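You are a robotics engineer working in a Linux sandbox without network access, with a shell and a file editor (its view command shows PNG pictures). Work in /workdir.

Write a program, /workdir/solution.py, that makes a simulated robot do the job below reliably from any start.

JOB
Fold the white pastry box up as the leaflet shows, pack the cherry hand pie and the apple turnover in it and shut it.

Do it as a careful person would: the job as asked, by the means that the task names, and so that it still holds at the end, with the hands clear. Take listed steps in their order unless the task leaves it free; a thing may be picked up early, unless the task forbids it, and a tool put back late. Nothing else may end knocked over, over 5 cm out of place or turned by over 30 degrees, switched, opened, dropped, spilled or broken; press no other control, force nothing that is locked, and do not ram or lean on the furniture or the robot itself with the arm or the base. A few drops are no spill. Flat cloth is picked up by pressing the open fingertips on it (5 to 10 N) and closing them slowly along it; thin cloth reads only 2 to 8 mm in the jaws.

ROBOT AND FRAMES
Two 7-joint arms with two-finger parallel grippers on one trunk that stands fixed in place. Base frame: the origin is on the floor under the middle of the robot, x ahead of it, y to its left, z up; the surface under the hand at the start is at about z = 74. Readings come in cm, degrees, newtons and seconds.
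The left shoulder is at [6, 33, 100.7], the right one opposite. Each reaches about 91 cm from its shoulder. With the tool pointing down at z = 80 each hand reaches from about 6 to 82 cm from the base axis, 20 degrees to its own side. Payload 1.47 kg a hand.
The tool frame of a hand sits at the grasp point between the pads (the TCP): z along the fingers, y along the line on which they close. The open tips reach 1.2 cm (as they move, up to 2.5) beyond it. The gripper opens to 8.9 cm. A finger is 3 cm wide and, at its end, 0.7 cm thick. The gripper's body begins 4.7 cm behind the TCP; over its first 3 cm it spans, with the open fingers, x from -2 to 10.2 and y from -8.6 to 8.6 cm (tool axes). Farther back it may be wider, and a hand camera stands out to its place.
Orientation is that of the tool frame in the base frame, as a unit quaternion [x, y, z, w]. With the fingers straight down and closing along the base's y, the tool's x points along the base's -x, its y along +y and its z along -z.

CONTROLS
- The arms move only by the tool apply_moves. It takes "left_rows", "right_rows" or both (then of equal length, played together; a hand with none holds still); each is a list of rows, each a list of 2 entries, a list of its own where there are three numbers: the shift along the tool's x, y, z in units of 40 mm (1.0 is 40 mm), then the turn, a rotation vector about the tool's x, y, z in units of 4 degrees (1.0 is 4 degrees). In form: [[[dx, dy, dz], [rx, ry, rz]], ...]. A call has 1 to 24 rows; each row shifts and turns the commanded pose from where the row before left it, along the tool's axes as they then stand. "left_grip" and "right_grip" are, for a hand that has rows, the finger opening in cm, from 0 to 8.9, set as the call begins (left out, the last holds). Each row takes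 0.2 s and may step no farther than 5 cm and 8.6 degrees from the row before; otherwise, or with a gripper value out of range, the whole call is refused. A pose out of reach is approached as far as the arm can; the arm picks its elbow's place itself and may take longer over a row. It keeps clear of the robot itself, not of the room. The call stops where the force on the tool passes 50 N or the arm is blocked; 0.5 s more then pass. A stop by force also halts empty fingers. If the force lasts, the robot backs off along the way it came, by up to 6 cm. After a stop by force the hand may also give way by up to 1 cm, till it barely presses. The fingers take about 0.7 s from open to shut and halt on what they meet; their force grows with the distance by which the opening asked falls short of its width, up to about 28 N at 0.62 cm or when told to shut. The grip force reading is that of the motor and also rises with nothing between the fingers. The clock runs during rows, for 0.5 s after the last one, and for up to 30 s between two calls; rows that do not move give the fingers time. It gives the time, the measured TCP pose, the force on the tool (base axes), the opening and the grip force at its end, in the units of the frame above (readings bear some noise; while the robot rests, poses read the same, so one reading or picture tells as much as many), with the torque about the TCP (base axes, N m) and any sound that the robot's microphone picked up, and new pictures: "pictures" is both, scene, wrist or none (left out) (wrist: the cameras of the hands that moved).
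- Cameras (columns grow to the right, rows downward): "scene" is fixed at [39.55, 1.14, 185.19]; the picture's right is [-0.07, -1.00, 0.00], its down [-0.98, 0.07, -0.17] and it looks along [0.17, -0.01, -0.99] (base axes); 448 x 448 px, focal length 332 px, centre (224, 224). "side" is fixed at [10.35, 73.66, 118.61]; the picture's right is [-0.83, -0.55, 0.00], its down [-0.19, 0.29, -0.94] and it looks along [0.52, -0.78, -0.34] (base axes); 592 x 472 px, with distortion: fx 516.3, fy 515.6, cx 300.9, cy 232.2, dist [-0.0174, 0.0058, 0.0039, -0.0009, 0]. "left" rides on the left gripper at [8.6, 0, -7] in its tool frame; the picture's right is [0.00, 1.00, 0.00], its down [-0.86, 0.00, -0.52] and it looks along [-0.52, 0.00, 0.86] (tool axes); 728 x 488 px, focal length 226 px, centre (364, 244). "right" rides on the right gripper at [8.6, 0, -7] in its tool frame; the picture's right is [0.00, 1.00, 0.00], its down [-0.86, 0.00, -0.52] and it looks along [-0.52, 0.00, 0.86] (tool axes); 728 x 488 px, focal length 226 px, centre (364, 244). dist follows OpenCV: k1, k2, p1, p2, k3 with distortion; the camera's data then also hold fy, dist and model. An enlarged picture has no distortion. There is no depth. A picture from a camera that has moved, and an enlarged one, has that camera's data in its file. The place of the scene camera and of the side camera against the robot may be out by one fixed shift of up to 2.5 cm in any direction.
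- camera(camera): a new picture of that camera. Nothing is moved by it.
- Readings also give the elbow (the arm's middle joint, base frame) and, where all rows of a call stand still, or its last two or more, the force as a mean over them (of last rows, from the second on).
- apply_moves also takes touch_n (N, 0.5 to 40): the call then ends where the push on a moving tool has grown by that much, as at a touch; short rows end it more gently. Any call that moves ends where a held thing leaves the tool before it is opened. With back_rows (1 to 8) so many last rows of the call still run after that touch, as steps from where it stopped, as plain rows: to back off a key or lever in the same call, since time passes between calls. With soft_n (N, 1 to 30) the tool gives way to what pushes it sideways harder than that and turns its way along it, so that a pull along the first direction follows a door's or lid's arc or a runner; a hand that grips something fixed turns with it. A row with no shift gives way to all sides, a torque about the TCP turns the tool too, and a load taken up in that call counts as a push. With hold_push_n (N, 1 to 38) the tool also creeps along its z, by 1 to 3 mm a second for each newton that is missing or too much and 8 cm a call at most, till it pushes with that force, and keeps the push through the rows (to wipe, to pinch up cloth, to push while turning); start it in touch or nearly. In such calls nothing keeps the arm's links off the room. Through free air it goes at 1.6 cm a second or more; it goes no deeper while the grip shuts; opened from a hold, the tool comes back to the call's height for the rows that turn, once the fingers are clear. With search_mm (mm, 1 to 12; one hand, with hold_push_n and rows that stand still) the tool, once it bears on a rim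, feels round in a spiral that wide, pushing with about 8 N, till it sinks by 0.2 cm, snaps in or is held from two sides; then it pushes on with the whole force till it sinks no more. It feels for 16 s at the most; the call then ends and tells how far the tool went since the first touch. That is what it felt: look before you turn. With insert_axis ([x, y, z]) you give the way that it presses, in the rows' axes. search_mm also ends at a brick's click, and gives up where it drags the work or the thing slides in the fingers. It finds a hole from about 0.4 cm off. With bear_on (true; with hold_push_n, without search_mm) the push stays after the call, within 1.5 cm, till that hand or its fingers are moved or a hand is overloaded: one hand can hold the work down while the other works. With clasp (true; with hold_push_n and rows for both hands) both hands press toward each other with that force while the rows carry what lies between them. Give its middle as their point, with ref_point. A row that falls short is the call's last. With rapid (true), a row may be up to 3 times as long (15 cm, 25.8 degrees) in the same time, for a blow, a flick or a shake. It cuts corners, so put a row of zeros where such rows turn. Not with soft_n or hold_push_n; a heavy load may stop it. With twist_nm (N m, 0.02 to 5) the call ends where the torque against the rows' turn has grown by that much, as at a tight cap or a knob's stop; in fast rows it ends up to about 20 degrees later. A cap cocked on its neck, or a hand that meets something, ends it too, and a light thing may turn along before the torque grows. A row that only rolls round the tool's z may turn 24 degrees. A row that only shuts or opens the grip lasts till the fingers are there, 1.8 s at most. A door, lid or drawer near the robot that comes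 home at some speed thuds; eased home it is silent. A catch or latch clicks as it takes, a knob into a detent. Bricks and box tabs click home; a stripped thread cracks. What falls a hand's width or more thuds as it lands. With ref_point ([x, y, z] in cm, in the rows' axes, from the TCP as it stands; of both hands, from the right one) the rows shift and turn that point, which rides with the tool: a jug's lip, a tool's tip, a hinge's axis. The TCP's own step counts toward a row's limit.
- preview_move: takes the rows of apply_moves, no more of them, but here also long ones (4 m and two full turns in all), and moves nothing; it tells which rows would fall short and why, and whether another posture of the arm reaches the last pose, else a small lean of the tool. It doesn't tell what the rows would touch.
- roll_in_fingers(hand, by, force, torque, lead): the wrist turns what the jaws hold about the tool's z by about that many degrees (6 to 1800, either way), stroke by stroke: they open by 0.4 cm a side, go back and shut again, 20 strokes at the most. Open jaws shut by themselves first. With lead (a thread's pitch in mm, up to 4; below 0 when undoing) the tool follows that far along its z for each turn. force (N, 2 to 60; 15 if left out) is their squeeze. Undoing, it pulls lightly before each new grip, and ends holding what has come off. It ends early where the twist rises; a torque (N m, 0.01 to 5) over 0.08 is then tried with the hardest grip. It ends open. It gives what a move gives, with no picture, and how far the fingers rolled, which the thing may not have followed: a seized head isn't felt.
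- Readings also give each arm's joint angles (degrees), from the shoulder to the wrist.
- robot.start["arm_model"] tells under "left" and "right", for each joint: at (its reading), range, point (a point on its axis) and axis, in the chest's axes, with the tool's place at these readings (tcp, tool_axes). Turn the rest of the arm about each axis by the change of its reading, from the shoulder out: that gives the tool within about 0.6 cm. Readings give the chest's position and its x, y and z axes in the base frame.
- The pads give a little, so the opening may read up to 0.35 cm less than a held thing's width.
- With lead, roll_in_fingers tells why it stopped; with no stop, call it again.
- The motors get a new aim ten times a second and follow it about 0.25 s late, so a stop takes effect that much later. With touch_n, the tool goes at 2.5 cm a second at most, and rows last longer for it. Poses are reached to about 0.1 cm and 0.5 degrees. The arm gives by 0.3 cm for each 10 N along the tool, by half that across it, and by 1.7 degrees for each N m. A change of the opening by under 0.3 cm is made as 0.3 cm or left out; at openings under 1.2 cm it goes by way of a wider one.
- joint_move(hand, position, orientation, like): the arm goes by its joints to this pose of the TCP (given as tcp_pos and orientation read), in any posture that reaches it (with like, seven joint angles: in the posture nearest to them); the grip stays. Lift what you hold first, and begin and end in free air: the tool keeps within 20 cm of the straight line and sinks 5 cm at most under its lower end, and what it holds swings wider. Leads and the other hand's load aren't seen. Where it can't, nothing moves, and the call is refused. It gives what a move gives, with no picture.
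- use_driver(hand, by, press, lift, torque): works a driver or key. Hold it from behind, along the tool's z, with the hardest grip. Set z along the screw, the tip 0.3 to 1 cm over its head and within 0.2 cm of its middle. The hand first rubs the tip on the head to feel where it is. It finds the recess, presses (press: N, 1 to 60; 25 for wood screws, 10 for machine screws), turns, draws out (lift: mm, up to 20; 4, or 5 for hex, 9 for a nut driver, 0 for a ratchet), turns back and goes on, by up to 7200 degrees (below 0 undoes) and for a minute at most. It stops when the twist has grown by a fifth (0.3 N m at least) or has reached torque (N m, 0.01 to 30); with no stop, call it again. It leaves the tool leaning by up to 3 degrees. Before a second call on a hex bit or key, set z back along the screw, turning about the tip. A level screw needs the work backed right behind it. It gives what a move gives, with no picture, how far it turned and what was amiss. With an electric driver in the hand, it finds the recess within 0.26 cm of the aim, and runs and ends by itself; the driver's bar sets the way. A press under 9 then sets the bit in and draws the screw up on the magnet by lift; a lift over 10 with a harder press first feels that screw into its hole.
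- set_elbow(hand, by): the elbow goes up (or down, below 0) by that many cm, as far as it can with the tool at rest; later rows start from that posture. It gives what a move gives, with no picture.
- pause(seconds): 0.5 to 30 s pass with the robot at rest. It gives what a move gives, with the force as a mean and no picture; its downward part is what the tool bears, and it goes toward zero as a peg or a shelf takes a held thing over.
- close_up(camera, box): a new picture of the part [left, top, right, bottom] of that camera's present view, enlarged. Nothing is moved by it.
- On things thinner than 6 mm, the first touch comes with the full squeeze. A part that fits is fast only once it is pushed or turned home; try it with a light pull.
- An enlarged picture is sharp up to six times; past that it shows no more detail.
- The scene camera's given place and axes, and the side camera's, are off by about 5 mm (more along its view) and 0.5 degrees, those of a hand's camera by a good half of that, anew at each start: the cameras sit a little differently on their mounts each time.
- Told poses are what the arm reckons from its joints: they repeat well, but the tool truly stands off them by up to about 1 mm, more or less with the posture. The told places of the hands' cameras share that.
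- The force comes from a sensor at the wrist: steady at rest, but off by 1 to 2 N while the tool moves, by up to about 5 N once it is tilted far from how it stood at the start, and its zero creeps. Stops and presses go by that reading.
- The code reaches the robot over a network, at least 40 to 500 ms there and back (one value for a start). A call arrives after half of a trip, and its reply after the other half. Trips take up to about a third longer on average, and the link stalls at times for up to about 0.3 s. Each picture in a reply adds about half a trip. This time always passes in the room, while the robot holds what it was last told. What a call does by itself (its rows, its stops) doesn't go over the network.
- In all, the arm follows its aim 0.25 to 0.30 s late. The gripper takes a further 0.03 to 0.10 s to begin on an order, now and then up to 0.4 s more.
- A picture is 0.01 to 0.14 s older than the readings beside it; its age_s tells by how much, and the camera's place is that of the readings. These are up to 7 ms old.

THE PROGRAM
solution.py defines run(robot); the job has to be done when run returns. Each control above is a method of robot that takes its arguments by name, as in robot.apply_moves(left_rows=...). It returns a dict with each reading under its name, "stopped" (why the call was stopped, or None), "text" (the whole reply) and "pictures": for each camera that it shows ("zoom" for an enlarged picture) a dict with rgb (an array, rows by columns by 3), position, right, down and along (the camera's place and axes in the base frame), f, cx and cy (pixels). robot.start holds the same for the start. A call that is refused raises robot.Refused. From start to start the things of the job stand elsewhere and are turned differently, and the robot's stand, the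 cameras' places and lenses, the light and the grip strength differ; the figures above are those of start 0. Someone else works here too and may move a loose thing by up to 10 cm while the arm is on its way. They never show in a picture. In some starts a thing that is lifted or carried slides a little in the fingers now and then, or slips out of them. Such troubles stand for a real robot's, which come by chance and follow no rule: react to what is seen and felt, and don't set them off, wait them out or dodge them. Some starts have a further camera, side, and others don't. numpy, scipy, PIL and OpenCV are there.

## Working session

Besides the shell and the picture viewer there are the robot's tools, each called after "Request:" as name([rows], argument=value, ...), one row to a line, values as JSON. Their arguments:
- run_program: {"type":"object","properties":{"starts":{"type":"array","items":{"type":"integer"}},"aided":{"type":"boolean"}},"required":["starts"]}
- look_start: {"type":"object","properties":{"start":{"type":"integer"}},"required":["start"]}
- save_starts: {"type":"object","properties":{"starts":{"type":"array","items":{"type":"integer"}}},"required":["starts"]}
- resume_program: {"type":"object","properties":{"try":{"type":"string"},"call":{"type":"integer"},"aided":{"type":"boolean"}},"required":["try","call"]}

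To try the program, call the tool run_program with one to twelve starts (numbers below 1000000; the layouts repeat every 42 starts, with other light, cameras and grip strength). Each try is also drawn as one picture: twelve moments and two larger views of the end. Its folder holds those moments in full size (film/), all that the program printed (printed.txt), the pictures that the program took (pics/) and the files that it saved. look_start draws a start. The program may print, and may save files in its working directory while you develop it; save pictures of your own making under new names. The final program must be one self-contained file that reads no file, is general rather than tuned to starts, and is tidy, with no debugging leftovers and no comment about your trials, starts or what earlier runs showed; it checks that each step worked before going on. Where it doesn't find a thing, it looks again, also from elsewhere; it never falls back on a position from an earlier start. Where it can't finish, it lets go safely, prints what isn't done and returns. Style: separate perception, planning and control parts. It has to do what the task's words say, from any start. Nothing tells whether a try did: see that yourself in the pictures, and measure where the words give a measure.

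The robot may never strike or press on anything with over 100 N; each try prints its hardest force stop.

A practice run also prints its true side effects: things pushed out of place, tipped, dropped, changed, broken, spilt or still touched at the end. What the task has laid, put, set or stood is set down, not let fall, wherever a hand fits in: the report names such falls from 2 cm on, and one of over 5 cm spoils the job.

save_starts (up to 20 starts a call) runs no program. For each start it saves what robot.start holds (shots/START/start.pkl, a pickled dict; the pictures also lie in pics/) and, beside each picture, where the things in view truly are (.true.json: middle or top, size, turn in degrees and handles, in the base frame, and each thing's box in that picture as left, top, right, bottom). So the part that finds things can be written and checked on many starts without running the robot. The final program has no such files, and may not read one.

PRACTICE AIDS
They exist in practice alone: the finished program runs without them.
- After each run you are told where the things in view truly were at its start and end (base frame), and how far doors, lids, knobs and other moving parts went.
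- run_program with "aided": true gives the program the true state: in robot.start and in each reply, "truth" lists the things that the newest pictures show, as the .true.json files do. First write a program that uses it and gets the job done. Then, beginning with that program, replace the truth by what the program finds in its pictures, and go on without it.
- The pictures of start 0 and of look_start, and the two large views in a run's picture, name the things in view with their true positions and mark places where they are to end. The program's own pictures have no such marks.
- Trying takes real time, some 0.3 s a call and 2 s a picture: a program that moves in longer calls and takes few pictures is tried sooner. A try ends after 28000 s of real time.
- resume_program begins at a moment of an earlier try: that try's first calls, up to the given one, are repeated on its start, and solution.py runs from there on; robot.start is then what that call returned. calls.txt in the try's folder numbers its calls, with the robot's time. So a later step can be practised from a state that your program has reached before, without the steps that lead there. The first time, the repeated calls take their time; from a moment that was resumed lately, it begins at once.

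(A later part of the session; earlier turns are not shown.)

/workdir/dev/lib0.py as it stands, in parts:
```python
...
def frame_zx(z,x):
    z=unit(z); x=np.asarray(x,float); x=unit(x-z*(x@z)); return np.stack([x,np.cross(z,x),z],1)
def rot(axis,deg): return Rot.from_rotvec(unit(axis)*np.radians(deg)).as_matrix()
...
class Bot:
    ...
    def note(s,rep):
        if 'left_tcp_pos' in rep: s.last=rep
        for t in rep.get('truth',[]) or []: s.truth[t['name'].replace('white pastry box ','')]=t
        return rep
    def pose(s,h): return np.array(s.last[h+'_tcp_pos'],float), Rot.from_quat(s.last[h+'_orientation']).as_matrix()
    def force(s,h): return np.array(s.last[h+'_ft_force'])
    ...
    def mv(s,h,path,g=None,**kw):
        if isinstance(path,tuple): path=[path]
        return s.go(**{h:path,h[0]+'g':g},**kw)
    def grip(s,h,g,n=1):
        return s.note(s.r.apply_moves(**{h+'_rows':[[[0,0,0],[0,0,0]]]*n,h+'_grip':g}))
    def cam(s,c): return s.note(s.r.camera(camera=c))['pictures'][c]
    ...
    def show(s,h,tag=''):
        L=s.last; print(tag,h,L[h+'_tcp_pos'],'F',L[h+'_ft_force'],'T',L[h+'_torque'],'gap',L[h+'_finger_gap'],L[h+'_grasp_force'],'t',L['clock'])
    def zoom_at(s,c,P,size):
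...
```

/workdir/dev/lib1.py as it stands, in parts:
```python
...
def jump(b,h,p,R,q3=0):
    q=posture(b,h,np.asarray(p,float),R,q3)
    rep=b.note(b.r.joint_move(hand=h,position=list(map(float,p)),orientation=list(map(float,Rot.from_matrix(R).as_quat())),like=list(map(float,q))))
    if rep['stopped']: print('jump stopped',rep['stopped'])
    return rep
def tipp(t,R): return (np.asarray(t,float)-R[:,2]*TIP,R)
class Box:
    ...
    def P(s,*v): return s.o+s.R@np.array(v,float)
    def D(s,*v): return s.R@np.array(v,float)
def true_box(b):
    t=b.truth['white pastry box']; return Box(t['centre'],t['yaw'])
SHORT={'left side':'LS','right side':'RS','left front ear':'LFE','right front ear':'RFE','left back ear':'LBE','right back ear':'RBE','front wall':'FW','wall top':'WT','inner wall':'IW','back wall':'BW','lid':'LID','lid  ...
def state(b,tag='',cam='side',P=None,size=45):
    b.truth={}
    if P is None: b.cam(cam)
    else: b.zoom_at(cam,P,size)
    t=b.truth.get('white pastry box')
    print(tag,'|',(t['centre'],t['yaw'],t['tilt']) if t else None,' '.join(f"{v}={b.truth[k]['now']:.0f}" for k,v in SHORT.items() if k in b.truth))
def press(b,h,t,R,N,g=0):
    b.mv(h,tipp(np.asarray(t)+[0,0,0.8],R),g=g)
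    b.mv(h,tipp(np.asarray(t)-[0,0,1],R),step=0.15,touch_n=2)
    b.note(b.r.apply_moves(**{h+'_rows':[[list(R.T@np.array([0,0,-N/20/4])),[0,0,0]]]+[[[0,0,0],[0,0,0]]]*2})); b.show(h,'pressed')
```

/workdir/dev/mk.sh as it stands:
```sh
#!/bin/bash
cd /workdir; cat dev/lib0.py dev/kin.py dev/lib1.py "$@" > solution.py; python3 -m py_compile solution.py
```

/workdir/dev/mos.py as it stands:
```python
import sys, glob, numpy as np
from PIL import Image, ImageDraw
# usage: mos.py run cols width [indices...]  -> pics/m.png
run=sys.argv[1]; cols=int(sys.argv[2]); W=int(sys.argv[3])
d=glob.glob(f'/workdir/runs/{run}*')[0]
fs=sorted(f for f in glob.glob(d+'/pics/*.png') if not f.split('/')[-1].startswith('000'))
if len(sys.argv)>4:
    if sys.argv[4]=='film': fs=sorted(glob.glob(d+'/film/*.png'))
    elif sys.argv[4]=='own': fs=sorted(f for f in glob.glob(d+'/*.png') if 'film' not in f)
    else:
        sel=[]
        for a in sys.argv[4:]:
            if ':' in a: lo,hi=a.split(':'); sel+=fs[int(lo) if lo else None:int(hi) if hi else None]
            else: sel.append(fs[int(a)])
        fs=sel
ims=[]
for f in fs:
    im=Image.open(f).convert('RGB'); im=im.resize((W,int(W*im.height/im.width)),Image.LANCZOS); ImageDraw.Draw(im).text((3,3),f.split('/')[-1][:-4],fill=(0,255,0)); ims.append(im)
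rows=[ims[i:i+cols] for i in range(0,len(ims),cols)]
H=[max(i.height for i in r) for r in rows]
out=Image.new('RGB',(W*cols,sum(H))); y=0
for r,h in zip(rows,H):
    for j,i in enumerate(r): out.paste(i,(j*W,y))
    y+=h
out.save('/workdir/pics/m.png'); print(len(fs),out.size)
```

Request:
run_program(starts=[4], aided=true)

```text
start 4: the program ran to its end; ended at 77 s after 37 calls; force stops 0; side effects: pie box is still touched; picture: runs/005_start4/film.png
truly, at the start (base frame, cm): white pastry box middle [57.3, 5.6, 74.1], turned 1.0 degrees; cherry hand pie middle [65.4, 49.8, 75.0], turned 150.0 degrees; white pastry box inside top [57.3, 5.7, 74.2], turned 1.0 degrees; apple turnover middle [78.4, -24.9, 75.0], turned -129.0 degrees
truly, at the end (base frame, cm): white pastry box middle [57.7, 5.6, 74.1], turned 2.0 degrees; cherry hand pie middle [65.4, 49.8, 75.0], turned 150.0 degrees; white pastry box inside top [57.7, 5.8, 74.2], turned 2.0 degrees; apple turnover middle [78.4, -24.9, 75.0], turned -129.0 degrees; white pastry box left side middle [45.9, 5.3, 74.1], turned to 0.0 degrees (shut 90.0, open 0.0); white pastry box back wall middle [57.4, 17.3, 74.1], turned to 0.0 degrees (shut 90.0, open 0.0); white pastry box right back ear middle [69.2, 17.6, 74.1], turned to 0.0 degrees (shut 90.0, open 0.0); white pastry box right side middle [69.5, 6.0, 74.1], turned to 0.0 degrees (shut 90.0, open 0.0); white pastry box left front ear middle [46.3, -6.3, 74.1], turned to 0.0 degrees (shut 90.0, open 0.0); white pastry box left back ear middle [45.6, 16.9, 74.1], turned to 0.0 degrees (shut 90.0, open 0.0); white pastry box front wall middle [58.1, -6.0, 74.1], turned to 0.0 degrees (shut 90.0, open 0.0); white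 pastry box lid middle [57.1, 28.6, 74.1], turned to -0.0 degrees (shut 90.0, open 0.0); white pastry box right lid wing middle [68.0, 29.3, 74.1], turned to 0.0 degrees (shut 90.0, open 0.0); white pastry box right front ear middle [69.8, -5.7, 74.1], turned to 0.0 degrees (shut 90.0, open 0.0); white pastry box wall top middle [58.2, -9.0, 74.1], turned to -0.0 degrees (shut 90.0, open 0.0); white pastry box inner wall middle [58.2, -11.9, 74.1], turned to -0.0 degrees (shut 90.0, open 0.0)
truly, parts that move: white pastry box back wall turns from 90 (shut) to 0 (open) degrees: -0 at the start, -0 to -0 on the way, 0 at the end; white pastry box right side turns from 90 (shut) to 0 (open) degrees: 0 at the start, 0 to 0 on the way, 0 at the end; white pastry box right back ear turns from 90 (shut) to 0 (open) degrees: 0 at the start, 0 to 0 on the way, 0 at the end; white pastry box left back ear turns from 90 (shut) to 0 (open) degrees: 0 at the start, 0 to 0 on the way, 0 at the end; white pastry box left side turns from 90 (shut) to 0 (open) degrees: 0 at the start, 0 to 0 on the way, 0 at the end; white pastry box lid turns from 90 (shut) to 0 (open) degrees: 0 at the start, 0 to 0 on the way, -0 at the end; white pastry box front wall turns from 90 (shut) to 0 (open) degrees: -0 at the start, -0 to -0 on the way, 0 at the end; white pastry box right lid wing turns from 90 (shut) to 0 (open) degrees: 0 at the start, 0 to 0 on the way, 0 at the end
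pressed left [62.36, 11.7, 76.55] F [-3.6, 1.5, 11.2] T [0.07, 0.06, -0.01] gap 0.0 21.6 t 10.4
table right [40.83, 1.3, 76.42] F [-0.3, -0.3, 0.1] T [0.05, -0.05, 0.0] gap 0.0 22.6 t 14.7
edge right [42.58, 1.36, 76.5] F [0.1, -0.1, 1.1] T [0.04, -0.05, -0.02] gap 0.0 22.6 t 19.4
x0 -14.79175627599616 -0.030000000000001137
edge | ([57.6, 5.6, 74.1], 1.0, 0) LS=-0 RS=0 LFE=0 RFE=0 LBE=0 RBE=0 FW=0 WT=-0 IW=-0 BW=-0 LID=0 RW=0
pre right [42.62, 1.34, 76.44] F [-2.1, -0.5, 3.1] T [0.01, 0.01, -0.03] gap 0.0 22.6 t 21.7
10 right [42.91, 1.38, 77.27] F [0.0, -0.3, -0.2] T [0.04, 0.0, -0.01] gap 0.0 22.5 t 24.1
10 | ([57.7, 5.6, 74.1], 2.0, 0) LS=-0 RS=0 LFE=0 RFE=0 LBE=0 RBE=0 FW=0 WT=-0 IW=-0 BW=-0 LID=0 RW=0
20 right [43.02, 1.35, 78.27] F [0.1, -0.2, -0.3] T [0.03, 0.01, -0.01] gap 0.0 23.0 t 27.2
20 | ([57.7, 5.6, 74.1], 2.0, 0) LS=-0 RS=0 LFE=0 RFE=0 LBE=0 RBE=0 FW=0 WT=-0 IW=-0 BW=-0 LID=0 RW=0
45 right [44.38, 1.37, 79.7] F [-0.3, -0.1, -0.3] T [0.01, -0.04, -0.01] gap 0.0 22.7 t 30.3
45 | ([57.7, 5.6, 74.1], 2.0, 0) LS=-0 RS=0 LFE=0 RFE=0 LBE=0 RBE=0 FW=0 WT=-0 IW=-0 BW=-0 LID=0 RW=0
90 right [48.12, 1.43, 81.08] F [-0.1, -0.2, -0.3] T [0.03, -0.02, -0.01] gap 0.0 22.5 t 33.4
90 | ([57.7, 5.6, 74.1], 2.0, 0) LS=-0 RS=0 LFE=0 RFE=0 LBE=0 RBE=0 FW=0 WT=-0 IW=-0 BW=-0 LID=0 RW=0
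released | ([57.7, 5.6, 74.1], 2.0, 0) LS=0 RS=0 LFE=0 RFE=0 LBE=0 RBE=0 FW=0 WT=-0 IW=-0 BW=-0 LID=-0 RW=0
later | ([57.7, 5.6, 74.1], 2.0, 0) LS=-0 RS=0 LFE=0 RFE=0 LBE=0 RBE=0 FW=0 WT=-0 IW=-0 BW=-0 LID=0 RW=0
over 1.5 right [49.65, 1.48, 80.14] F [-0.1, -0.3, -0.2] T [0.05, -0.01, -0.01] gap 0.0 22.6 t 53.1
over 1.5 | ([57.7, 5.6, 74.1], 2.0, 0) LS=-0 RS=0 LFE=0 RFE=0 LBE=0 RBE=0 FW=0 WT=-0 IW=-0 BW=0 LID=-0 RW=0
released | ([57.7, 5.6, 74.1], 2.0, 0) LS=-0 RS=0 LFE=0 RFE=0 LBE=0 RBE=0 FW=0 WT=-0 IW=-0 BW=-0 LID=0 RW=0
over 3 right [51.11, 1.48, 80.15] F [-0.2, -0.4, -0.1] T [0.06, -0.03, -0.02] gap 0.0 22.6 t 62.1
over 3 | ([57.7, 5.6, 74.1], 2.0, 0) LS=-0 RS=0 LFE=0 RFE=0 LBE=0 RBE=0 FW=0 WT=-0 IW=-0 BW=-0 LID=0 RW=0
released | ([57.7, 5.6, 74.1], 2.0, 0) LS=0 RS=0 LFE=0 RFE=0 LBE=0 RBE=0 FW=0 WT=-0 IW=-0 BW=0 LID=-0 RW=0
over 4 right [52.1, 1.48, 80.09] F [-0.3, -0.2, -0.2] T [0.02, -0.04, -0.01] gap 0.0 22.8 t 72.1
over 4 | ([57.7, 5.6, 74.1], 2.0, 0) LS=0 RS=0 LFE=0 RFE=0 LBE=0 RBE=0 FW=0 WT=-0 IW=-0 BW=-0 LID=-0 RW=0
released | ([57.7, 5.6, 74.1], 2.0, 0) LS=0 RS=0 LFE=0 RFE=0 LBE=0 RBE=0 FW=0 WT=-0 IW=-0 BW=0 LID=-0 RW=0
```

```bash
cd /workdir; cat > dev/e3.py <<'EOF'
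def run(robot):
    b=Bot(robot); B=true_box(b)
    RL=frame_zx([0,0,-1],B.D(0,1,0))
    RD=frame_zx([0,0,-1],B.D(1,0,0))
    jump(b,'left',B.P(0,6,15),RD)
    b.mv('left',(B.P(0,6,3),RD),g=8.9); b.mv('left',(B.P(0,6,0),RD),step=0.15,touch_n=2)
    p,R=b.pose('left'); b.mv('left',(p-[0,0,0.3],R),still=2); b.show('left','pressed')
    p,R=b.pose('left')
    b.note(robot.apply_moves(left_rows=[[list(R.T@np.array([-0.5,0,0])/4),[0,0,0]]]*8)); b.show('left','dragging'); state(b,'drag 4')
    b.note(robot.apply_moves(left_rows=[[list(R.T@np.array([-1,0,0])/4),[0,0,0]]]*7)); b.show('left','dragging'); state(b,'drag 11')
    p,R=b.pose('left'); b.mv('left',(p+[0,0,6],R))
    B=true_box(b)
    b.mv('left',(B.P(5,6,8),RL),g=0)
    press(b,'left',B.P(5,6,0.16),RL,15)
    RR=frame_zx(B.D(1,0,-1),B.D(0,-1,0))
    jump(b,'right',B.P(-20,-4,12),RR)
    V=B.P(-8,0,4)
    def arc(th,r=4.3,off=0.5):
        t=np.radians(th); R=rot(B.D(0,1,0),max(th-45,0)*1.0 if th<90 else 45)@RR
        return tipp(B.P(-9.1-r*np.cos(t)-off*np.sin(t),-4,r*np.sin(t)-off*np.cos(t)),R)
    b.mv('right',[tipp(B.P(-17,-4,-1.5),RR),tipp(B.P(-13.5,-4,-1.5),RR)],g=0,step=2)
    b.mv('right',arc(-5),still=2); b.show('right','under'); state(b,'under',P=V,size=35)
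    for a,c in ((-5,20),(20,45),(45,70),(70,90)):
        b.mv('right',[arc(t) for t in np.linspace(a,c,6)[1:]],still=3); b.show('right',f'{c}'); state(b,f'{c}',P=V,size=35)
        b.mv('right',[arc(t) for t in np.linspace(c,-5,8)[1:]],still=3); b.show('right',f'back'); state(b,f'back',P=V,size=35)
        b.mv('right',[arc(t) for t in np.linspace(-5,c,8)[1:]])
    for c in (110,130,150):
        b.mv('right',[arc(t) for t in np.linspace(90,c,6)[1:]],still=3); b.show('right',f'{c}'); state(b,f'{c}',P=V,size=35)
        b.mv('right',[arc(t) for t in np.linspace(c,20,12)[1:]],still=3); b.show('right',f'back'); state(b,f'back',P=V,size=35)
        if c==150: b.note(robot.pause(seconds=20)); state(b,'later')
        b.mv('right',[arc(t) for t in np.linspace(20,90,8)[1:]])
EOF
dev/mk.sh dev/e3.py
```

```text
(no output)
```

Request:
run_program(starts=[4], aided=true)

```text
start 4: the program ran to its end; ended at 133 s after 54 calls; force stops 0; side effects: pie box is still touched; pie box left side is still touched; picture: runs/006_start4/film.png
truly, at the start (base frame, cm): white pastry box middle [57.3, 5.6, 74.1], turned 1.0 degrees; cherry hand pie middle [65.4, 49.8, 75.0], turned 150.0 degrees; white pastry box inside top [57.3, 5.7, 74.2], turned 1.0 degrees; apple turnover middle [78.4, -24.9, 75.0], turned -129.0 degrees
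truly, at the end (base frame, cm): white pastry box middle [50.6, 5.1, 74.1], turned 6.0 degrees; cherry hand pie middle [65.4, 49.8, 75.0], turned 150.0 degrees; white pastry box inside top [50.6, 5.3, 74.2], turned 6.0 degrees; apple turnover middle [78.4, -24.9, 75.0], turned -129.0 degrees; white pastry box left side middle [40.7, 4.0, 76.7], turned to 71.0 degrees (shut 90.0, open 0.0); white pastry box back wall middle [49.3, 16.7, 74.1], turned to 0.0 degrees (shut 90.0, open 0.0); white pastry box right back ear middle [61.1, 18.0, 74.2], turned to 0.0 degrees (shut 90.0, open 0.0); white pastry box right side middle [62.4, 6.4, 74.2], turned to 1.2 degrees (shut 90.0, open 0.0); white pastry box left front ear middle [42.0, -7.5, 76.6], turned to 0.1 degrees (shut 90.0, open 0.0); white pastry box left back ear middle [39.4, 15.6, 76.6], turned to 0.0 degrees (shut 90.0, open 0.0); white pastry box front wall middle [51.9, -6.5, 74.1], turned to -0.0 degrees (shut 90.0, open 0.0); white pastry box lid middle [48.1, 28.0, 74.1], turned to -0.0 degrees (shut 90.0, open 0.0); white pastry box wall top middle [52.2, -9.4, 74.1], turned to 0.0 degrees (shut 90.0, open 0.0); white pastry box right lid wing middle [58.9, 29.5, 74.1], turned to 0.6 degrees (shut 90.0, open 0.0); white pastry box right front ear middle [63.6, -5.2, 74.2], turned to -0.0 degrees (shut 90.0, open 0.0); white pastry box inner wall middle [52.5, -12.3, 74.1], turned to 0.0 degrees (shut 90.0, open 0.0)
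truly, parts that move: white pastry box back wall turns from 90 (shut) to 0 (open) degrees: -0 at the start, -0 to 0.4 on the way, 0 at the end; white pastry box right back ear turns from 90 (shut) to 0 (open) degrees: 0 at the start, 0 to 0 on the way, 0 at the end; white pastry box left back ear turns from 90 (shut) to 0 (open) degrees: 0 at the start, 0 to 0 on the way, 0 at the end; white pastry box right side turns from 90 (shut) to 0 (open) degrees: 0 at the start, 0 to 1.6 on the way, 1.2 at the end; white pastry box left side turns from 90 (shut) to 0 (open) degrees: 0 at the start, 0 to 85.1 on the way, 71 at the end; white pastry box lid turns from 90 (shut) to 0 (open) degrees: 0 at the start, 0 to 0 on the way, -0 at the end; white pastry box front wall turns from 90 (shut) to 0 (open) degrees: -0 at the start, -0 to -0 on the way, -0 at the end; white pastry box right lid wing turns from 90 (shut) to 0 (open) degrees: 0 at the start, 0 to 0.6 on the way, 0.6 at the end
right 0.79 1.2 [-24.6, 92.0, 98.4, 117.7, -87.7, 98.1, -175.8] 
110 right [40.26, 1.42, 81.12] F [-3.1, 5.3, 9.7] T [0.14, -0.05, 0.11] gap 0.0 22.7 t 84.8
110 | ([50.3, 5.0, 74.1], 6.0, 0) LS=85 RS=1 LFE=0 RFE=0 LBE=0 RBE=0 FW=0 WT=-0 IW=-0 BW=0 LID=-0 RW=1
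  off right 0.69 2.1 [-12.7, 77.1, 81.0, 143.5, -122.2, 105.4, -138.4] 
back right [34.1, 1.07, 76.21] F [0.0, -0.5, 0.2] T [0.06, 0.01, 0.04] gap 0.0 22.2 t 90.1
back | ([50.3, 5.0, 74.1], 6.0, 0) LS=45 RS=1 LFE=0 RFE=-0 LBE=0 RBE=0 FW=0 WT=-0 IW=-0 BW=0 LID=-0 RW=1
  off right 2.98 0.5 [-24.9, 89.7, 97.1, 118.8, -86.2, 95.8, -175.3] ort by 0.5 cm and 1.0 degrees)
right joints allow a turn about the tool's z of: [350.0, 0.0]
chest position: [-0.02, -0.0, 100.7]
chest axes: [[1.0, 0.0, 0.0003], [0.0, 1.0, 0.0], [-0.0003, 0.0, 1.0]]
130 right [39.45, 1.57, 81.0] F [-2.4, 1.7, 4.9] T [0.06, 0.0, 0.05] gap 0.0 23.3 t 95.4
130 | ([50.3, 5.0, 74.1], 6.0, 0) LS=77 RS=1 LFE=0 RFE=-0 LBE=0 RBE=0 FW=0 WT=-0 IW=-0 BW=0 LID=-0 RW=1
  off right 7.09 45.1 [-24.5, 92.6, 98.6, 118.5, -88.1, 98.5, -175.5] ort by 2.1 cm and 1.0 degrees)
right joints allow a turn about the tool's z of: [350.0, 0.0]
chest position: [-0.03, -0.0, 100.7]
chest axes: [[1.0, 0.0, 0.0003], [0.0, 1.0, 0.0], [-0.0003, 0.0, 1.0]]
back right [39.6, 1.56, 81.03] F [-2.5, 1.6, 5.7] T [0.08, 0.0, 0.05] gap 0.0 22.8 t 97.3
back | ([50.4, 5.0, 74.1], 6.0, 0) LS=78 RS=1 LFE=0 RFE=-0 LBE=0 RBE=0 FW=0 WT=-0 IW=-0 BW=0 LID=-0 RW=1
  off right 4.41 0.2 [-24.4, 93.1, 98.8, 118.9, -88.5, 99.2, -175.4] ort by 0.9 cm and 0.0 degrees)
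right joints allow a turn about the tool's z of: [350.0, 0.0]
chest position: [-0.03, -0.0, 100.7]
chest axes: [[1.0, 0.0, 0.0004], [0.0, 1.0, 0.0], [-0.0004, 0.0, 1.0]]
150 right [39.41, 1.44, 80.97] F [-4.0, 0.6, 11.2] T [0.05, -0.04, 0.06] gap 0.0 22.6 t 103.6
150 | ([50.5, 5.1, 74.1], 6.0, 0) LS=75 RS=1 LFE=0 RFE=-0 LBE=0 RBE=0 FW=-0 WT=0 IW=0 BW=0 LID=-0 RW=1
  off right 7.04 45.0 [-24.5, 92.2, 98.4, 118.6, -87.9, 98.4, -175.4] ort by 3.4 cm and 0.0 degrees)
right joints allow a turn about the tool's z of: [350.0, 0.0]
chest position: [-0.04, -0.0, 100.7]
chest axes: [[1.0, 0.0, 0.0004], [0.0, 1.0, 0.0], [-0.0004, 0.0, 1.0]]
back right [39.56, 1.46, 80.99] F [-4.2, -0.2, 12.7] T [0.05, -0.07, 0.04] gap 0.0 22.6 t 105.6
back | ([50.5, 5.1, 74.1], 6.0, 0) LS=76 RS=1 LFE=0 RFE=-0 LBE=0 RBE=0 FW=-0 WT=0 IW=0 BW=0 LID=-0 RW=1
later | ([50.5, 5.0, 74.1], 6.0, 0) LS=76 RS=1 LFE=0 RFE=-0 LBE=0 RBE=0 FW=-0 WT=0 IW=-0 BW=0 LID=-0 RW=1
```

```bash
cd /workdir; head -32 runs/006_start4/printed.txt | cut -c1-150; python3 dev/mos.py 006 5 380 0:15
```

```text
pressed left [57.22, 11.6, 75.34] F [-2.6, 0.6, 5.8] T [-0.03, -0.02, -0.04] gap 8.91 0.3 t 10.4
dragging left [53.48, 11.68, 75.38] F [1.7, 0.4, 3.8] T [0.0, 0.03, 0.0] gap 8.87 0.6 t 13.1
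drag 4 | ([54.2, 5.6, 74.1], 1.0, 0) LS=0 RS=0 LFE=0 RFE=0 LBE=0 RBE=0 FW=0 WT=0 BW=-0 LID=0 LW=0 RW=0
dragging left [46.41, 11.69, 75.39] F [2.4, 0.3, 5.8] T [0.01, 0.06, 0.0] gap 8.87 0.4 t 16.2
drag 11 | ([49.0, 5.5, 74.1], 1.0, 0) LS=0 RS=0 LFE=0 RFE=0 LBE=0 RBE=0 FW=0 WT=0 BW=-0 LID=0 LW=0 RW=0
pressed left [54.11, 11.45, 76.56] F [-4.3, 1.8, 12.7] T [0.08, 0.11, 0.01] gap 0.0 21.5 t 29.1
under right [33.93, 1.46, 74.91] F [-2.3, -1.5, -2.2] T [0.08, -0.03, 0.08] gap 0.0 22.9 t 40.1
under | ([49.5, 5.3, 74.1], 2.0, 0) LS=16 RS=0 LFE=0 RFE=0 LBE=0 RBE=0 FW=0 WT=0 IW=0 BW=0 LID=-0 RW=0
20 right [33.99, 1.51, 76.76] F [-0.7, -0.6, -2.6] T [0.03, -0.01, 0.04] gap 0.0 23.0 t 43.5
20 | ([49.5, 5.3, 74.4], 2.0, 2) LS=26 RS=2 LFE=0 RFE=0 LBE=0 RBE=0 FW=0 WT=0 IW=0 BW=0 LID=-0 RW=1
back right [33.96, 1.55, 74.85] F [-0.5, -0.6, -0.6] T [0.08, -0.04, 0.09] gap 0.0 23.2 t 47.4
back | ([49.5, 5.3, 74.1], 2.0, 0) LS=15 RS=1 LFE=0 RFE=0 LBE=0 RBE=0 FW=0 WT=0 IW=0 BW=0 LID=-0 RW=1
45 right [34.74, 1.46, 78.4] F [-0.6, -0.6, -2.3] T [0.08, 0.05, 0.08] gap 0.0 22.7 t 53.3
45 | ([49.5, 5.2, 74.3], 2.0, 1) LS=44 RS=2 LFE=0 RFE=0 LBE=0 RBE=0 FW=0 WT=0 IW=0 BW=0 LID=-0 RW=1
back right [33.98, 1.56, 74.95] F [-0.3, -0.6, 0.0] T [0.07, -0.03, 0.06] gap 0.0 23.1 t 56.9
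back | ([49.5, 5.3, 74.1], 2.0, 0) LS=21 RS=1 LFE=0 RFE=0 LBE=0 RBE=0 FW=0 WT=0 IW=0 BW=0 LID=-0 RW=1
70 right [37.14, 1.5, 80.34] F [-3.1, -1.6, 2.0] T [0.02, -0.02, -0.01] gap 0.0 22.9 t 63.0
70 | ([49.6, 5.2, 74.1], 2.0, 0) LS=66 RS=1 LFE=-0 RFE=0 LBE=0 RBE=0 FW=0 WT=-0 IW=-0 BW=0 LID=-0 RW=1
back right [33.7, 1.5, 74.79] F [-5.4, -2.4, 4.2] T [0.08, -0.07, 0.07] gap 0.0 23.0 t 67.2
back | ([49.8, 5.3, 74.1], 3.0, 0) LS=-0 RS=1 LFE=0 RFE=0 LBE=0 RBE=0 FW=0 WT=-0 IW=-0 BW=0 LID=-0 RW=1
90 right [39.37, 1.46, 80.97] F [-4.1, 0.6, 8.5] T [0.13, -0.04, 0.04] gap 0.0 22.8 t 73.7
90 | ([50.3, 5.1, 74.1], 5.0, 0) LS=76 RS=1 LFE=0 RFE=0 LBE=0 RBE=0 FW=0 WT=-0 IW=0 BW=0 LID=-0 RW=1
back right [33.98, 1.48, 74.55] F [-0.1, -0.6, -0.1] T [0.07, -0.03, 0.05] gap 0.0 22.2 t 78.0
back | ([50.3, 5.1, 74.1], 5.0, 0) LS=39 RS=1 LFE=0 RFE=0 LBE=0 RBE=0 FW=0 WT=-0 IW=0 BW=0 LID=-0 RW=1
  off right 0.79 1.2 [-24.6, 92.0, 98.4, 117.7, -87.7, 98.1, -175.8] 
110 right [40.26, 1.42, 81.12] F [-3.1, 5.3, 9.7] T [0.14, -0.05, 0.11] gap 0.0 22.7 t 84.8
110 | ([50.3, 5.0, 74.1], 6.0, 0) LS=85 RS=1 LFE=0 RFE=0 LBE=0 RBE=0 FW=0 WT=-0 IW=-0 BW=0 LID=-0 RW=1
  off right 0.69 2.1 [-12.7, 77.1, 81.0, 143.5, -122.2, 105.4, -138.4] 
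back right [34.1, 1.07, 76.21] F [0.0, -0.5, 0.2] T [0.06, 0.01, 0.04] gap 0.0 22.2 t 90.1
back | ([50.3, 5.0, 74.1], 6.0, 0) LS=45 RS=1 LFE=0 RFE=-0 LBE=0 RBE=0 FW=0 WT=-0 IW=-0 BW=0 LID=-0 RW=1
  off right 2.98 0.5 [-24.9, 89.7, 97.1, 118.8, -86.2, 95.8, -175.3] ort by 0.5 cm and 1.0 degrees)
right joints allow a turn about the tool's z of: [350.0, 0.0]
15 (1900, 915)
```

View /workdir/pics/m.png

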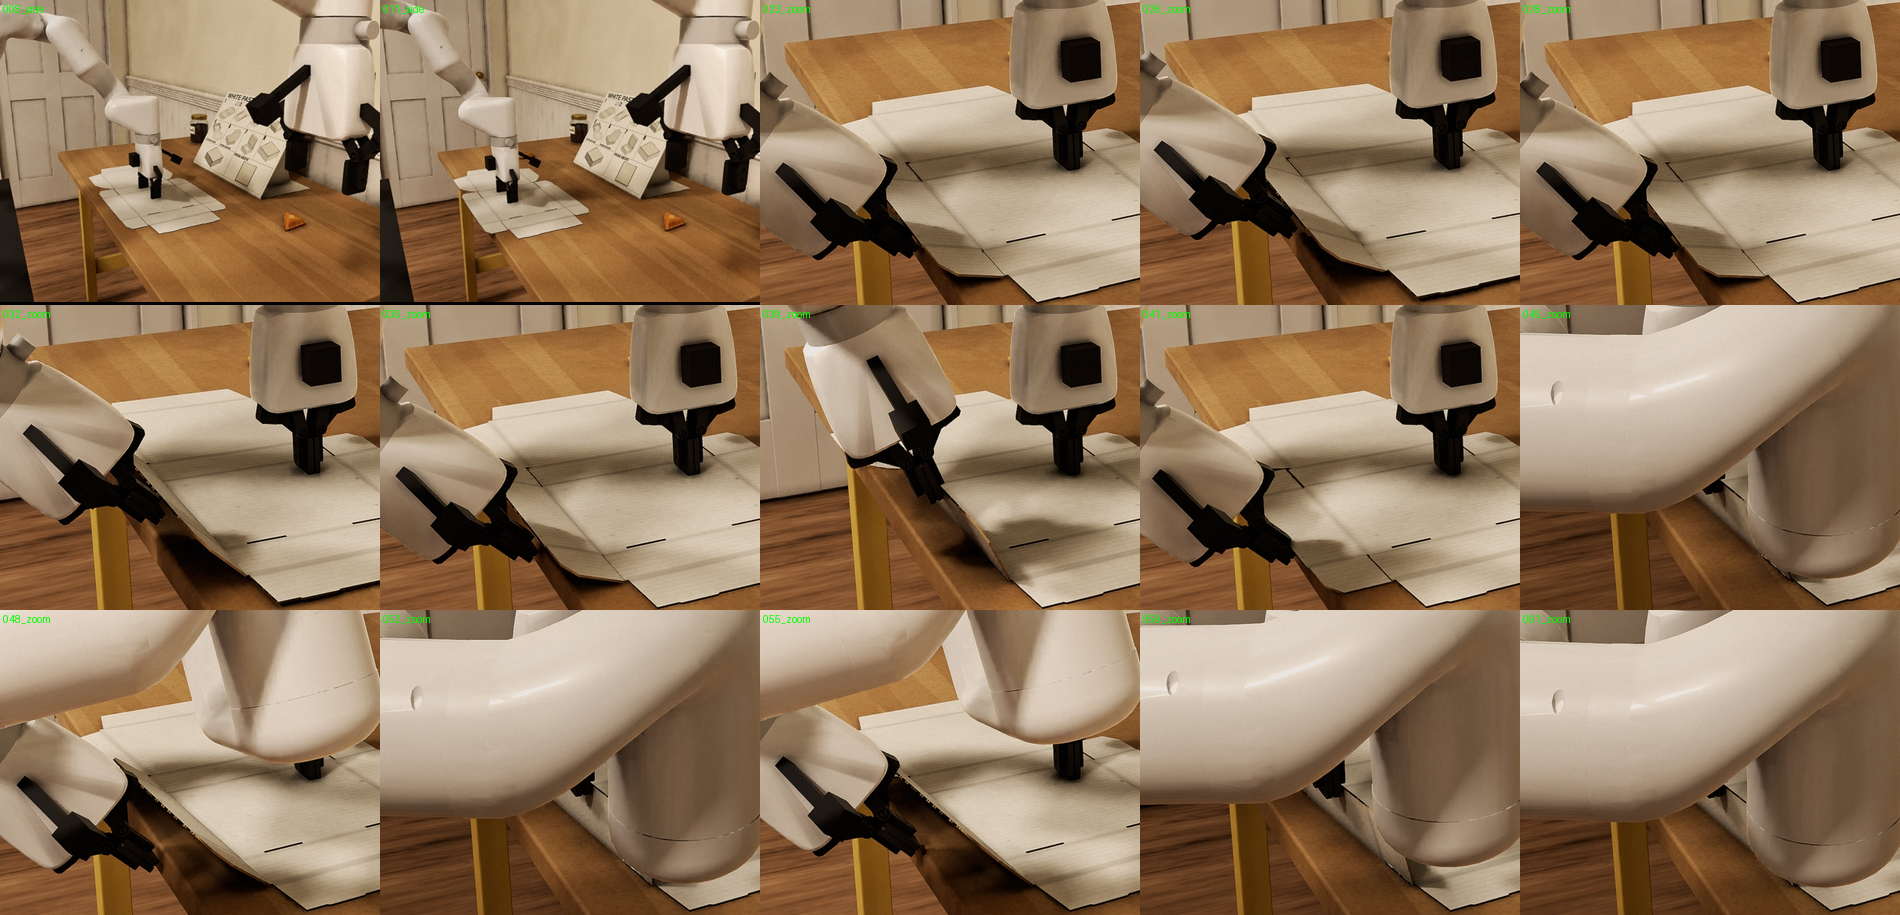

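```bash
cd /workdir; cat > dev/e4.py <<'EOF'
def tb(b): t=b.truth['white pastry box']; return t['centre'][:2],t['yaw']
def rel(b,h,d,n,still=0,**kw):
    R=b.pose(h)[1]
    return b.note(b.r.apply_moves(**{h+'_rows':[[list(R.T@np.array(d,float)/4/n),[0,0,0]]]*n+[[[0,0,0],[0,0,0]]]*still},**kw))
def run(robot):
    b=Bot(robot); B=true_box(b)
    RD=frame_zx([0,0,-1],B.D(1,0,0))
    jump(b,'right',B.P(-5,-25,6),frame_zx([0,0,-1],[0.45,0.89,0]))
    b.grip('right',0); b.zoom_at('side',B.P(-5,-25,4.5),5); b.grip('right',3); b.zoom_at('side',B.P(-5,-25,4.5),6)
    b.mv('right',(B.P(-5,-35,20),RD))
    jump(b,'left',B.P(0,6,15),RD)
    sg=-1
    for name,g,R,N,n in (('closed',0,RD,5,10),('closed',0,RD,20,10),('closed fast',0,RD,10,2),('closed slow',0,RD,10,24),('open',8.9,RD,20,10),('tiltx',0,RD@rot([1,0,0],20),10,10),('tilty',0,RD@rot([0,1,0],15),10,10),('open tiltx',5,RD@rot([1,0,0],-25),10,10)):
        B=true_box(b)
        b.mv('left',(B.P(0,6,5),R),g=g,still=2); b.mv('left',(B.P(0,6,0),R),step=0.2,touch_n=2)
        rel(b,'left',[0,0,-N/20],1,2); b.show('left','pressed'); c0=tb(b); p0=b.pose('left')[0]
        rel(b,'left',[4*sg,0,0],n); b.show('left',name); print('   ',c0,tb(b),b.pose('left')[0]-p0)
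        rel(b,'left',[0,0,3],2); b.cam('scene'); print('   ',tb(b)); sg=-sg
EOF
dev/mk.sh dev/e4.py
```

```text
(no output)
```

Request:
run_program(starts=[4], aided=true)

```text
start 4: the program ran to its end; ended at 117 s after 55 calls; force stops 0; side effects: none; picture: runs/007_start4/film.png
truly, at the start (base frame, cm): white pastry box middle [57.3, 5.6, 74.1], turned 1.0 degrees; cherry hand pie middle [65.4, 49.8, 75.0], turned 150.0 degrees; white pastry box inside top [57.3, 5.7, 74.2], turned 1.0 degrees; apple turnover middle [78.4, -24.9, 75.0], turned -129.0 degrees
truly, at the end (base frame, cm): white pastry box middle [59.5, 3.7, 74.1], turned 1.0 degrees; cherry hand pie middle [65.4, 49.8, 75.0], turned 150.0 degrees; white pastry box inside top [59.5, 3.8, 74.2], turned 1.0 degrees; apple turnover middle [78.4, -24.9, 75.0], turned -129.0 degrees; white pastry box back wall middle [59.3, 15.4, 74.1], turned to -0.0 degrees (shut 90.0, open 0.0); white pastry box right back ear middle [71.1, 15.6, 74.1], turned to 0.0 degrees (shut 90.0, open 0.0); white pastry box right side middle [71.3, 4.0, 74.1], turned to 0.0 degrees (shut 90.0, open 0.0); white pastry box left back ear middle [47.5, 15.1, 74.1], turned to 0.0 degrees (shut 90.0, open 0.0); white pastry box left side middle [47.7, 3.5, 74.1], turned to 0.0 degrees (shut 90.0, open 0.0); white pastry box lid middle [59.0, 26.7, 74.1], turned to 0.0 degrees (shut 90.0, open 0.0); white pastry box front wall middle [59.8, -8.0, 74.1], turned to -0.0 degrees (shut 90.0, open 0.0); white pastry box right lid wing middle [69.9, 27.3, 74.1], turned to 0.0 degrees (shut 90.0, open 0.0); white pastry box left lid wing middle [48.1, 26.8, 74.1], turned to 0.0 degrees (shut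 90.0, open 0.0); white pastry box right front ear middle [71.6, -7.7, 74.1], turned to 0.0 degrees (shut 90.0, open 0.0); white pastry box wall top middle [59.9, -10.9, 74.1], turned to 0.0 degrees (shut 90.0, open 0.0); white pastry box left front ear middle [48.0, -8.2, 74.1], turned to 0.1 degrees (shut 90.0, open 0.0)
truly, parts that move: white pastry box inner wall turns from 90 (shut) to 0 (open) degrees: -0 at the start, -0 to -0 on the way, -0 at the end; white pastry box wall top turns from 90 (shut) to 0 (open) degrees: -0 at the start, -0 to -0 on the way, 0 at the end; white pastry box front wall turns from 90 (shut) to 0 (open) degrees: -0 at the start, -0 to -0 on the way, -0 at the end; white pastry box left front ear turns from 90 (shut) to 0 (open) degrees: -0 at the start, -0 to 0.1 on the way, 0.1 at the end; white pastry box right front ear turns from 90 (shut) to 0 (open) degrees: -0 at the start, -0 to -0 on the way, 0 at the end; white pastry box left side turns from 90 (shut) to 0 (open) degrees: 0 at the start, 0 to 0 on the way, 0 at the end; white pastry box right side turns from 90 (shut) to 0 (open) degrees: 0 at the start, 0 to 0 on the way, 0 at the end; white pastry box back wall turns from 90 (shut) to 0 (open) degrees: -0 at the start, -0 to -0 on the way, -0 at the end
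pressed left [57.25, 11.61, 76.57] F [-1.4, 0.5, 4.0] T [0.04, 0.06, -0.01] gap 0.0 21.7 t 23.2
closed left [53.45, 11.64, 76.59] F [1.6, 0.8, 4.4] T [-0.03, -0.01, -0.02] gap 0.0 22.0 t 26.4
    ([57.3, 5.6], 1.0) ([54.3, 5.5], 1.0) [-3.8   0.03  0.02]
    ([54.2, 5.5], 1.0)
pressed left [54.28, 11.41, 76.55] F [-6.5, 2.9, 18.4] T [0.09, 0.17, 0.0] gap 0.0 21.9 t 35.5
closed left [58.2, 11.12, 76.56] F [-7.4, 0.3, 16.3] T [-0.02, 0.16, -0.02] gap 0.0 21.4 t 38.5
    ([54.4, 5.4], 1.0) ([58.1, 5.1], 1.0) [ 3.92 -0.29  0.01]
    ([58.1, 5.2], 1.0)
pressed left [58.03, 11.13, 76.56] F [-3.4, 1.2, 8.9] T [0.07, 0.04, 0.0] gap 0.0 22.1 t 48.1
closed fast left [54.32, 11.16, 76.59] F [2.2, -0.1, 6.1] T [0.04, -0.07, 0.0] gap 0.0 22.2 t 49.5
    ([58.2, 5.2], 1.0) ([55.6, 5.1], 2.0) [-3.71  0.03  0.03]
    ([55.4, 5.1], 1.0)
pressed left [55.47, 11.04, 76.56] F [-2.5, 1.1, 8.4] T [0.05, -0.01, -0.01] gap 0.0 21.8 t 58.8
closed slow left [59.41, 10.95, 76.55] F [-4.1, -0.4, 8.7] T [0.05, -0.01, -0.02] gap 0.0 21.3 t 64.6
    ([55.5, 5.1], 1.0) ([59.2, 5.0], 2.0) [ 3.94 -0.09 -0.01]
    ([59.2, 5.0], 2.0)
pressed left [59.17, 10.9, 75.29] F [-6.5, 1.7, 16.6] T [0.2, 0.12, 0.02] gap 8.91 0.8 t 75.2
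open left [55.66, 10.95, 75.19] F [4.0, 0.5, 10.8] T [0.06, 0.03, 0.02] gap 9.04 3.3 t 78.2
    ([59.3, 5.0], 2.0) ([56.1, 4.9], 2.0) [-3.51  0.05 -0.1 ]
    ([55.8, 4.9], 2.0)
pressed left [55.59, 10.79, 76.5] F [-3.5, 1.0, 9.1] T [0.09, -0.02, -0.04] gap 0.0 21.8 t 88.0
tiltx left [59.6, 10.6, 76.48] F [-4.6, -0.5, 9.4] T [0.02, -0.03, -0.04] gap 0.0 22.1 t 91.0
    ([55.8, 4.9], 2.0) ([59.6, 4.8], 2.0) [ 4.01 -0.19 -0.02]
    ([59.6, 4.8], 2.0)
pressed left [59.45, 10.76, 76.85] F [-3.2, 1.0, 8.0] T [0.13, 0.11, -0.01] gap 0.0 22.2 t 100.4
tilty left [55.69, 10.76, 76.87] F [2.8, -0.1, 7.0] T [0.06, -0.04, 0.01] gap 0.0 22.5 t 103.4
    ([59.7, 4.8], 2.0) ([56.5, 4.7], 2.0) [-3.76  0.    0.02]
    ([56.4, 4.7], 2.0)
pressed left [56.29, 10.81, 77.2] F [-0.6, 1.4, 3.2] T [0.11, 0.02, -0.03] gap 5.07 0.7 t 112.2
open tiltx left [60.18, 10.66, 77.08] F [-1.5, 0.0, 2.1] T [0.08, -0.01, 0.02] gap 5.03 0.0 t 115.2
    ([56.5, 4.6], 2.0) ([59.5, 3.7], 1.0) [ 3.89 -0.15 -0.12]
    ([59.5, 3.7], 1.0)
```

```bash
cd /workdir; python3 dev/mos.py 007 2 590 0 1
```

```text
2 (1180, 474)
```

View /workdir/pics/m.png

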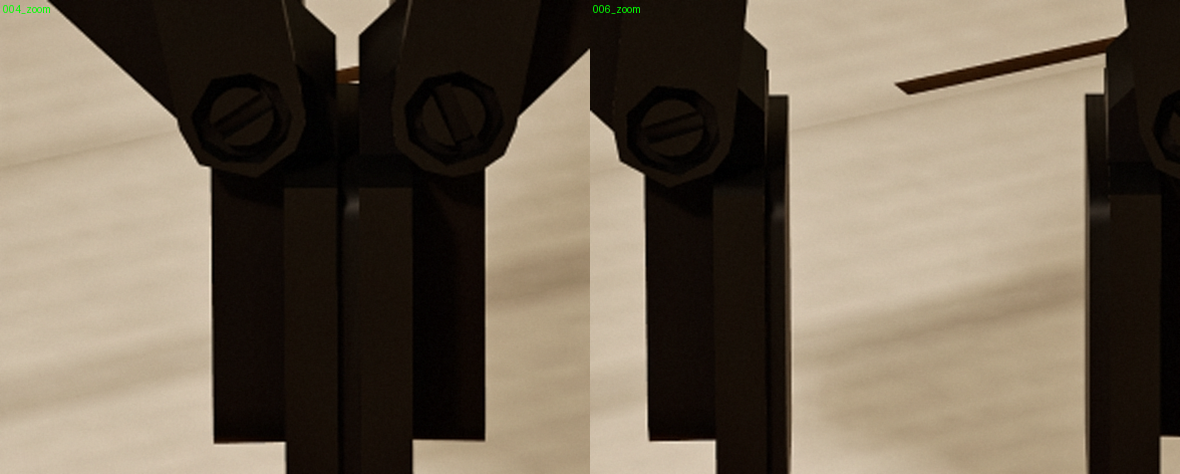

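```bash
cd /workdir; cat >> dev/lib1.py <<'EOF'
def tb(b): t=b.truth['white pastry box']; return t['centre'],t['yaw'],t['tilt']
def rel(b,h,d,n=1,still=0,**kw):
    R=b.pose(h)[1]
    return b.note(b.r.apply_moves(**{h+'_rows':[[list(R.T@np.array(d,float)/4/n),[0,0,0]]]*n+[[[0,0,0],[0,0,0]]]*still},**kw))
def ang(b,*ks): return ' '.join(f"{v}={b.truth[k]['now']:.1f}" for k,v in SHORT.items() if k in b.truth and (not ks or v in ks))
def log(b,h,tag,*ks):
    L=b.last; print(tag,L[h+'_tcp_pos'],'F',L[h+'_ft_force'],tb(b),ang(b,*ks))
EOF
cat > dev/e5.py <<'EOF'
def run(robot):
    b=Bot(robot); B=true_box(b)
    RL=frame_zx([0,0,-1],B.D(0,1,0)); RR=frame_zx([0,0,-1],B.D(0,1,0))
    jump(b,'left',B.P(3,6,15),RL); jump(b,'right',B.P(-17,-5,15),RR)
    press(b,'left',B.P(3,6,0.16),RL,33); b.cam('side')
    for name,R in (('wide',RR),('narrow',frame_zx([0,0,-1],B.D(1,0,0)))):
        B=true_box(b)
        w=0.65 if name=='wide' else 1.5
        b.mv('right',tipp(B.P(-15.2-w,-3,3),R),g=0)
        b.mv('right',tipp(B.P(-15.2-w,-3,0.6),R),g=0)
        b.mv('right',tipp(B.P(-15.2-w,-3,-1),R),step=0.1,touch_n=1.5); 
        rel(b,'right',[0,0,-0.03],1,2); log(b,'right','table','LS')
        for i in range(7):
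            rel(b,'right',B.D(0.2,0,0),2,2); log(b,'right','in','LS')
            if b.force('right')[0]<-7: break
        for i in range(6):
            rel(b,'right',B.D(0.03*i,0,0.15+0.05*i),2,2); log(b,'right','up','LS')
        b.zoom_at('side',B.P(-12,-5,1),12)
        rel(b,'right',B.D(-2,0,3),2)
EOF
dev/mk.sh dev/e5.py
```

```text
(no output)
```

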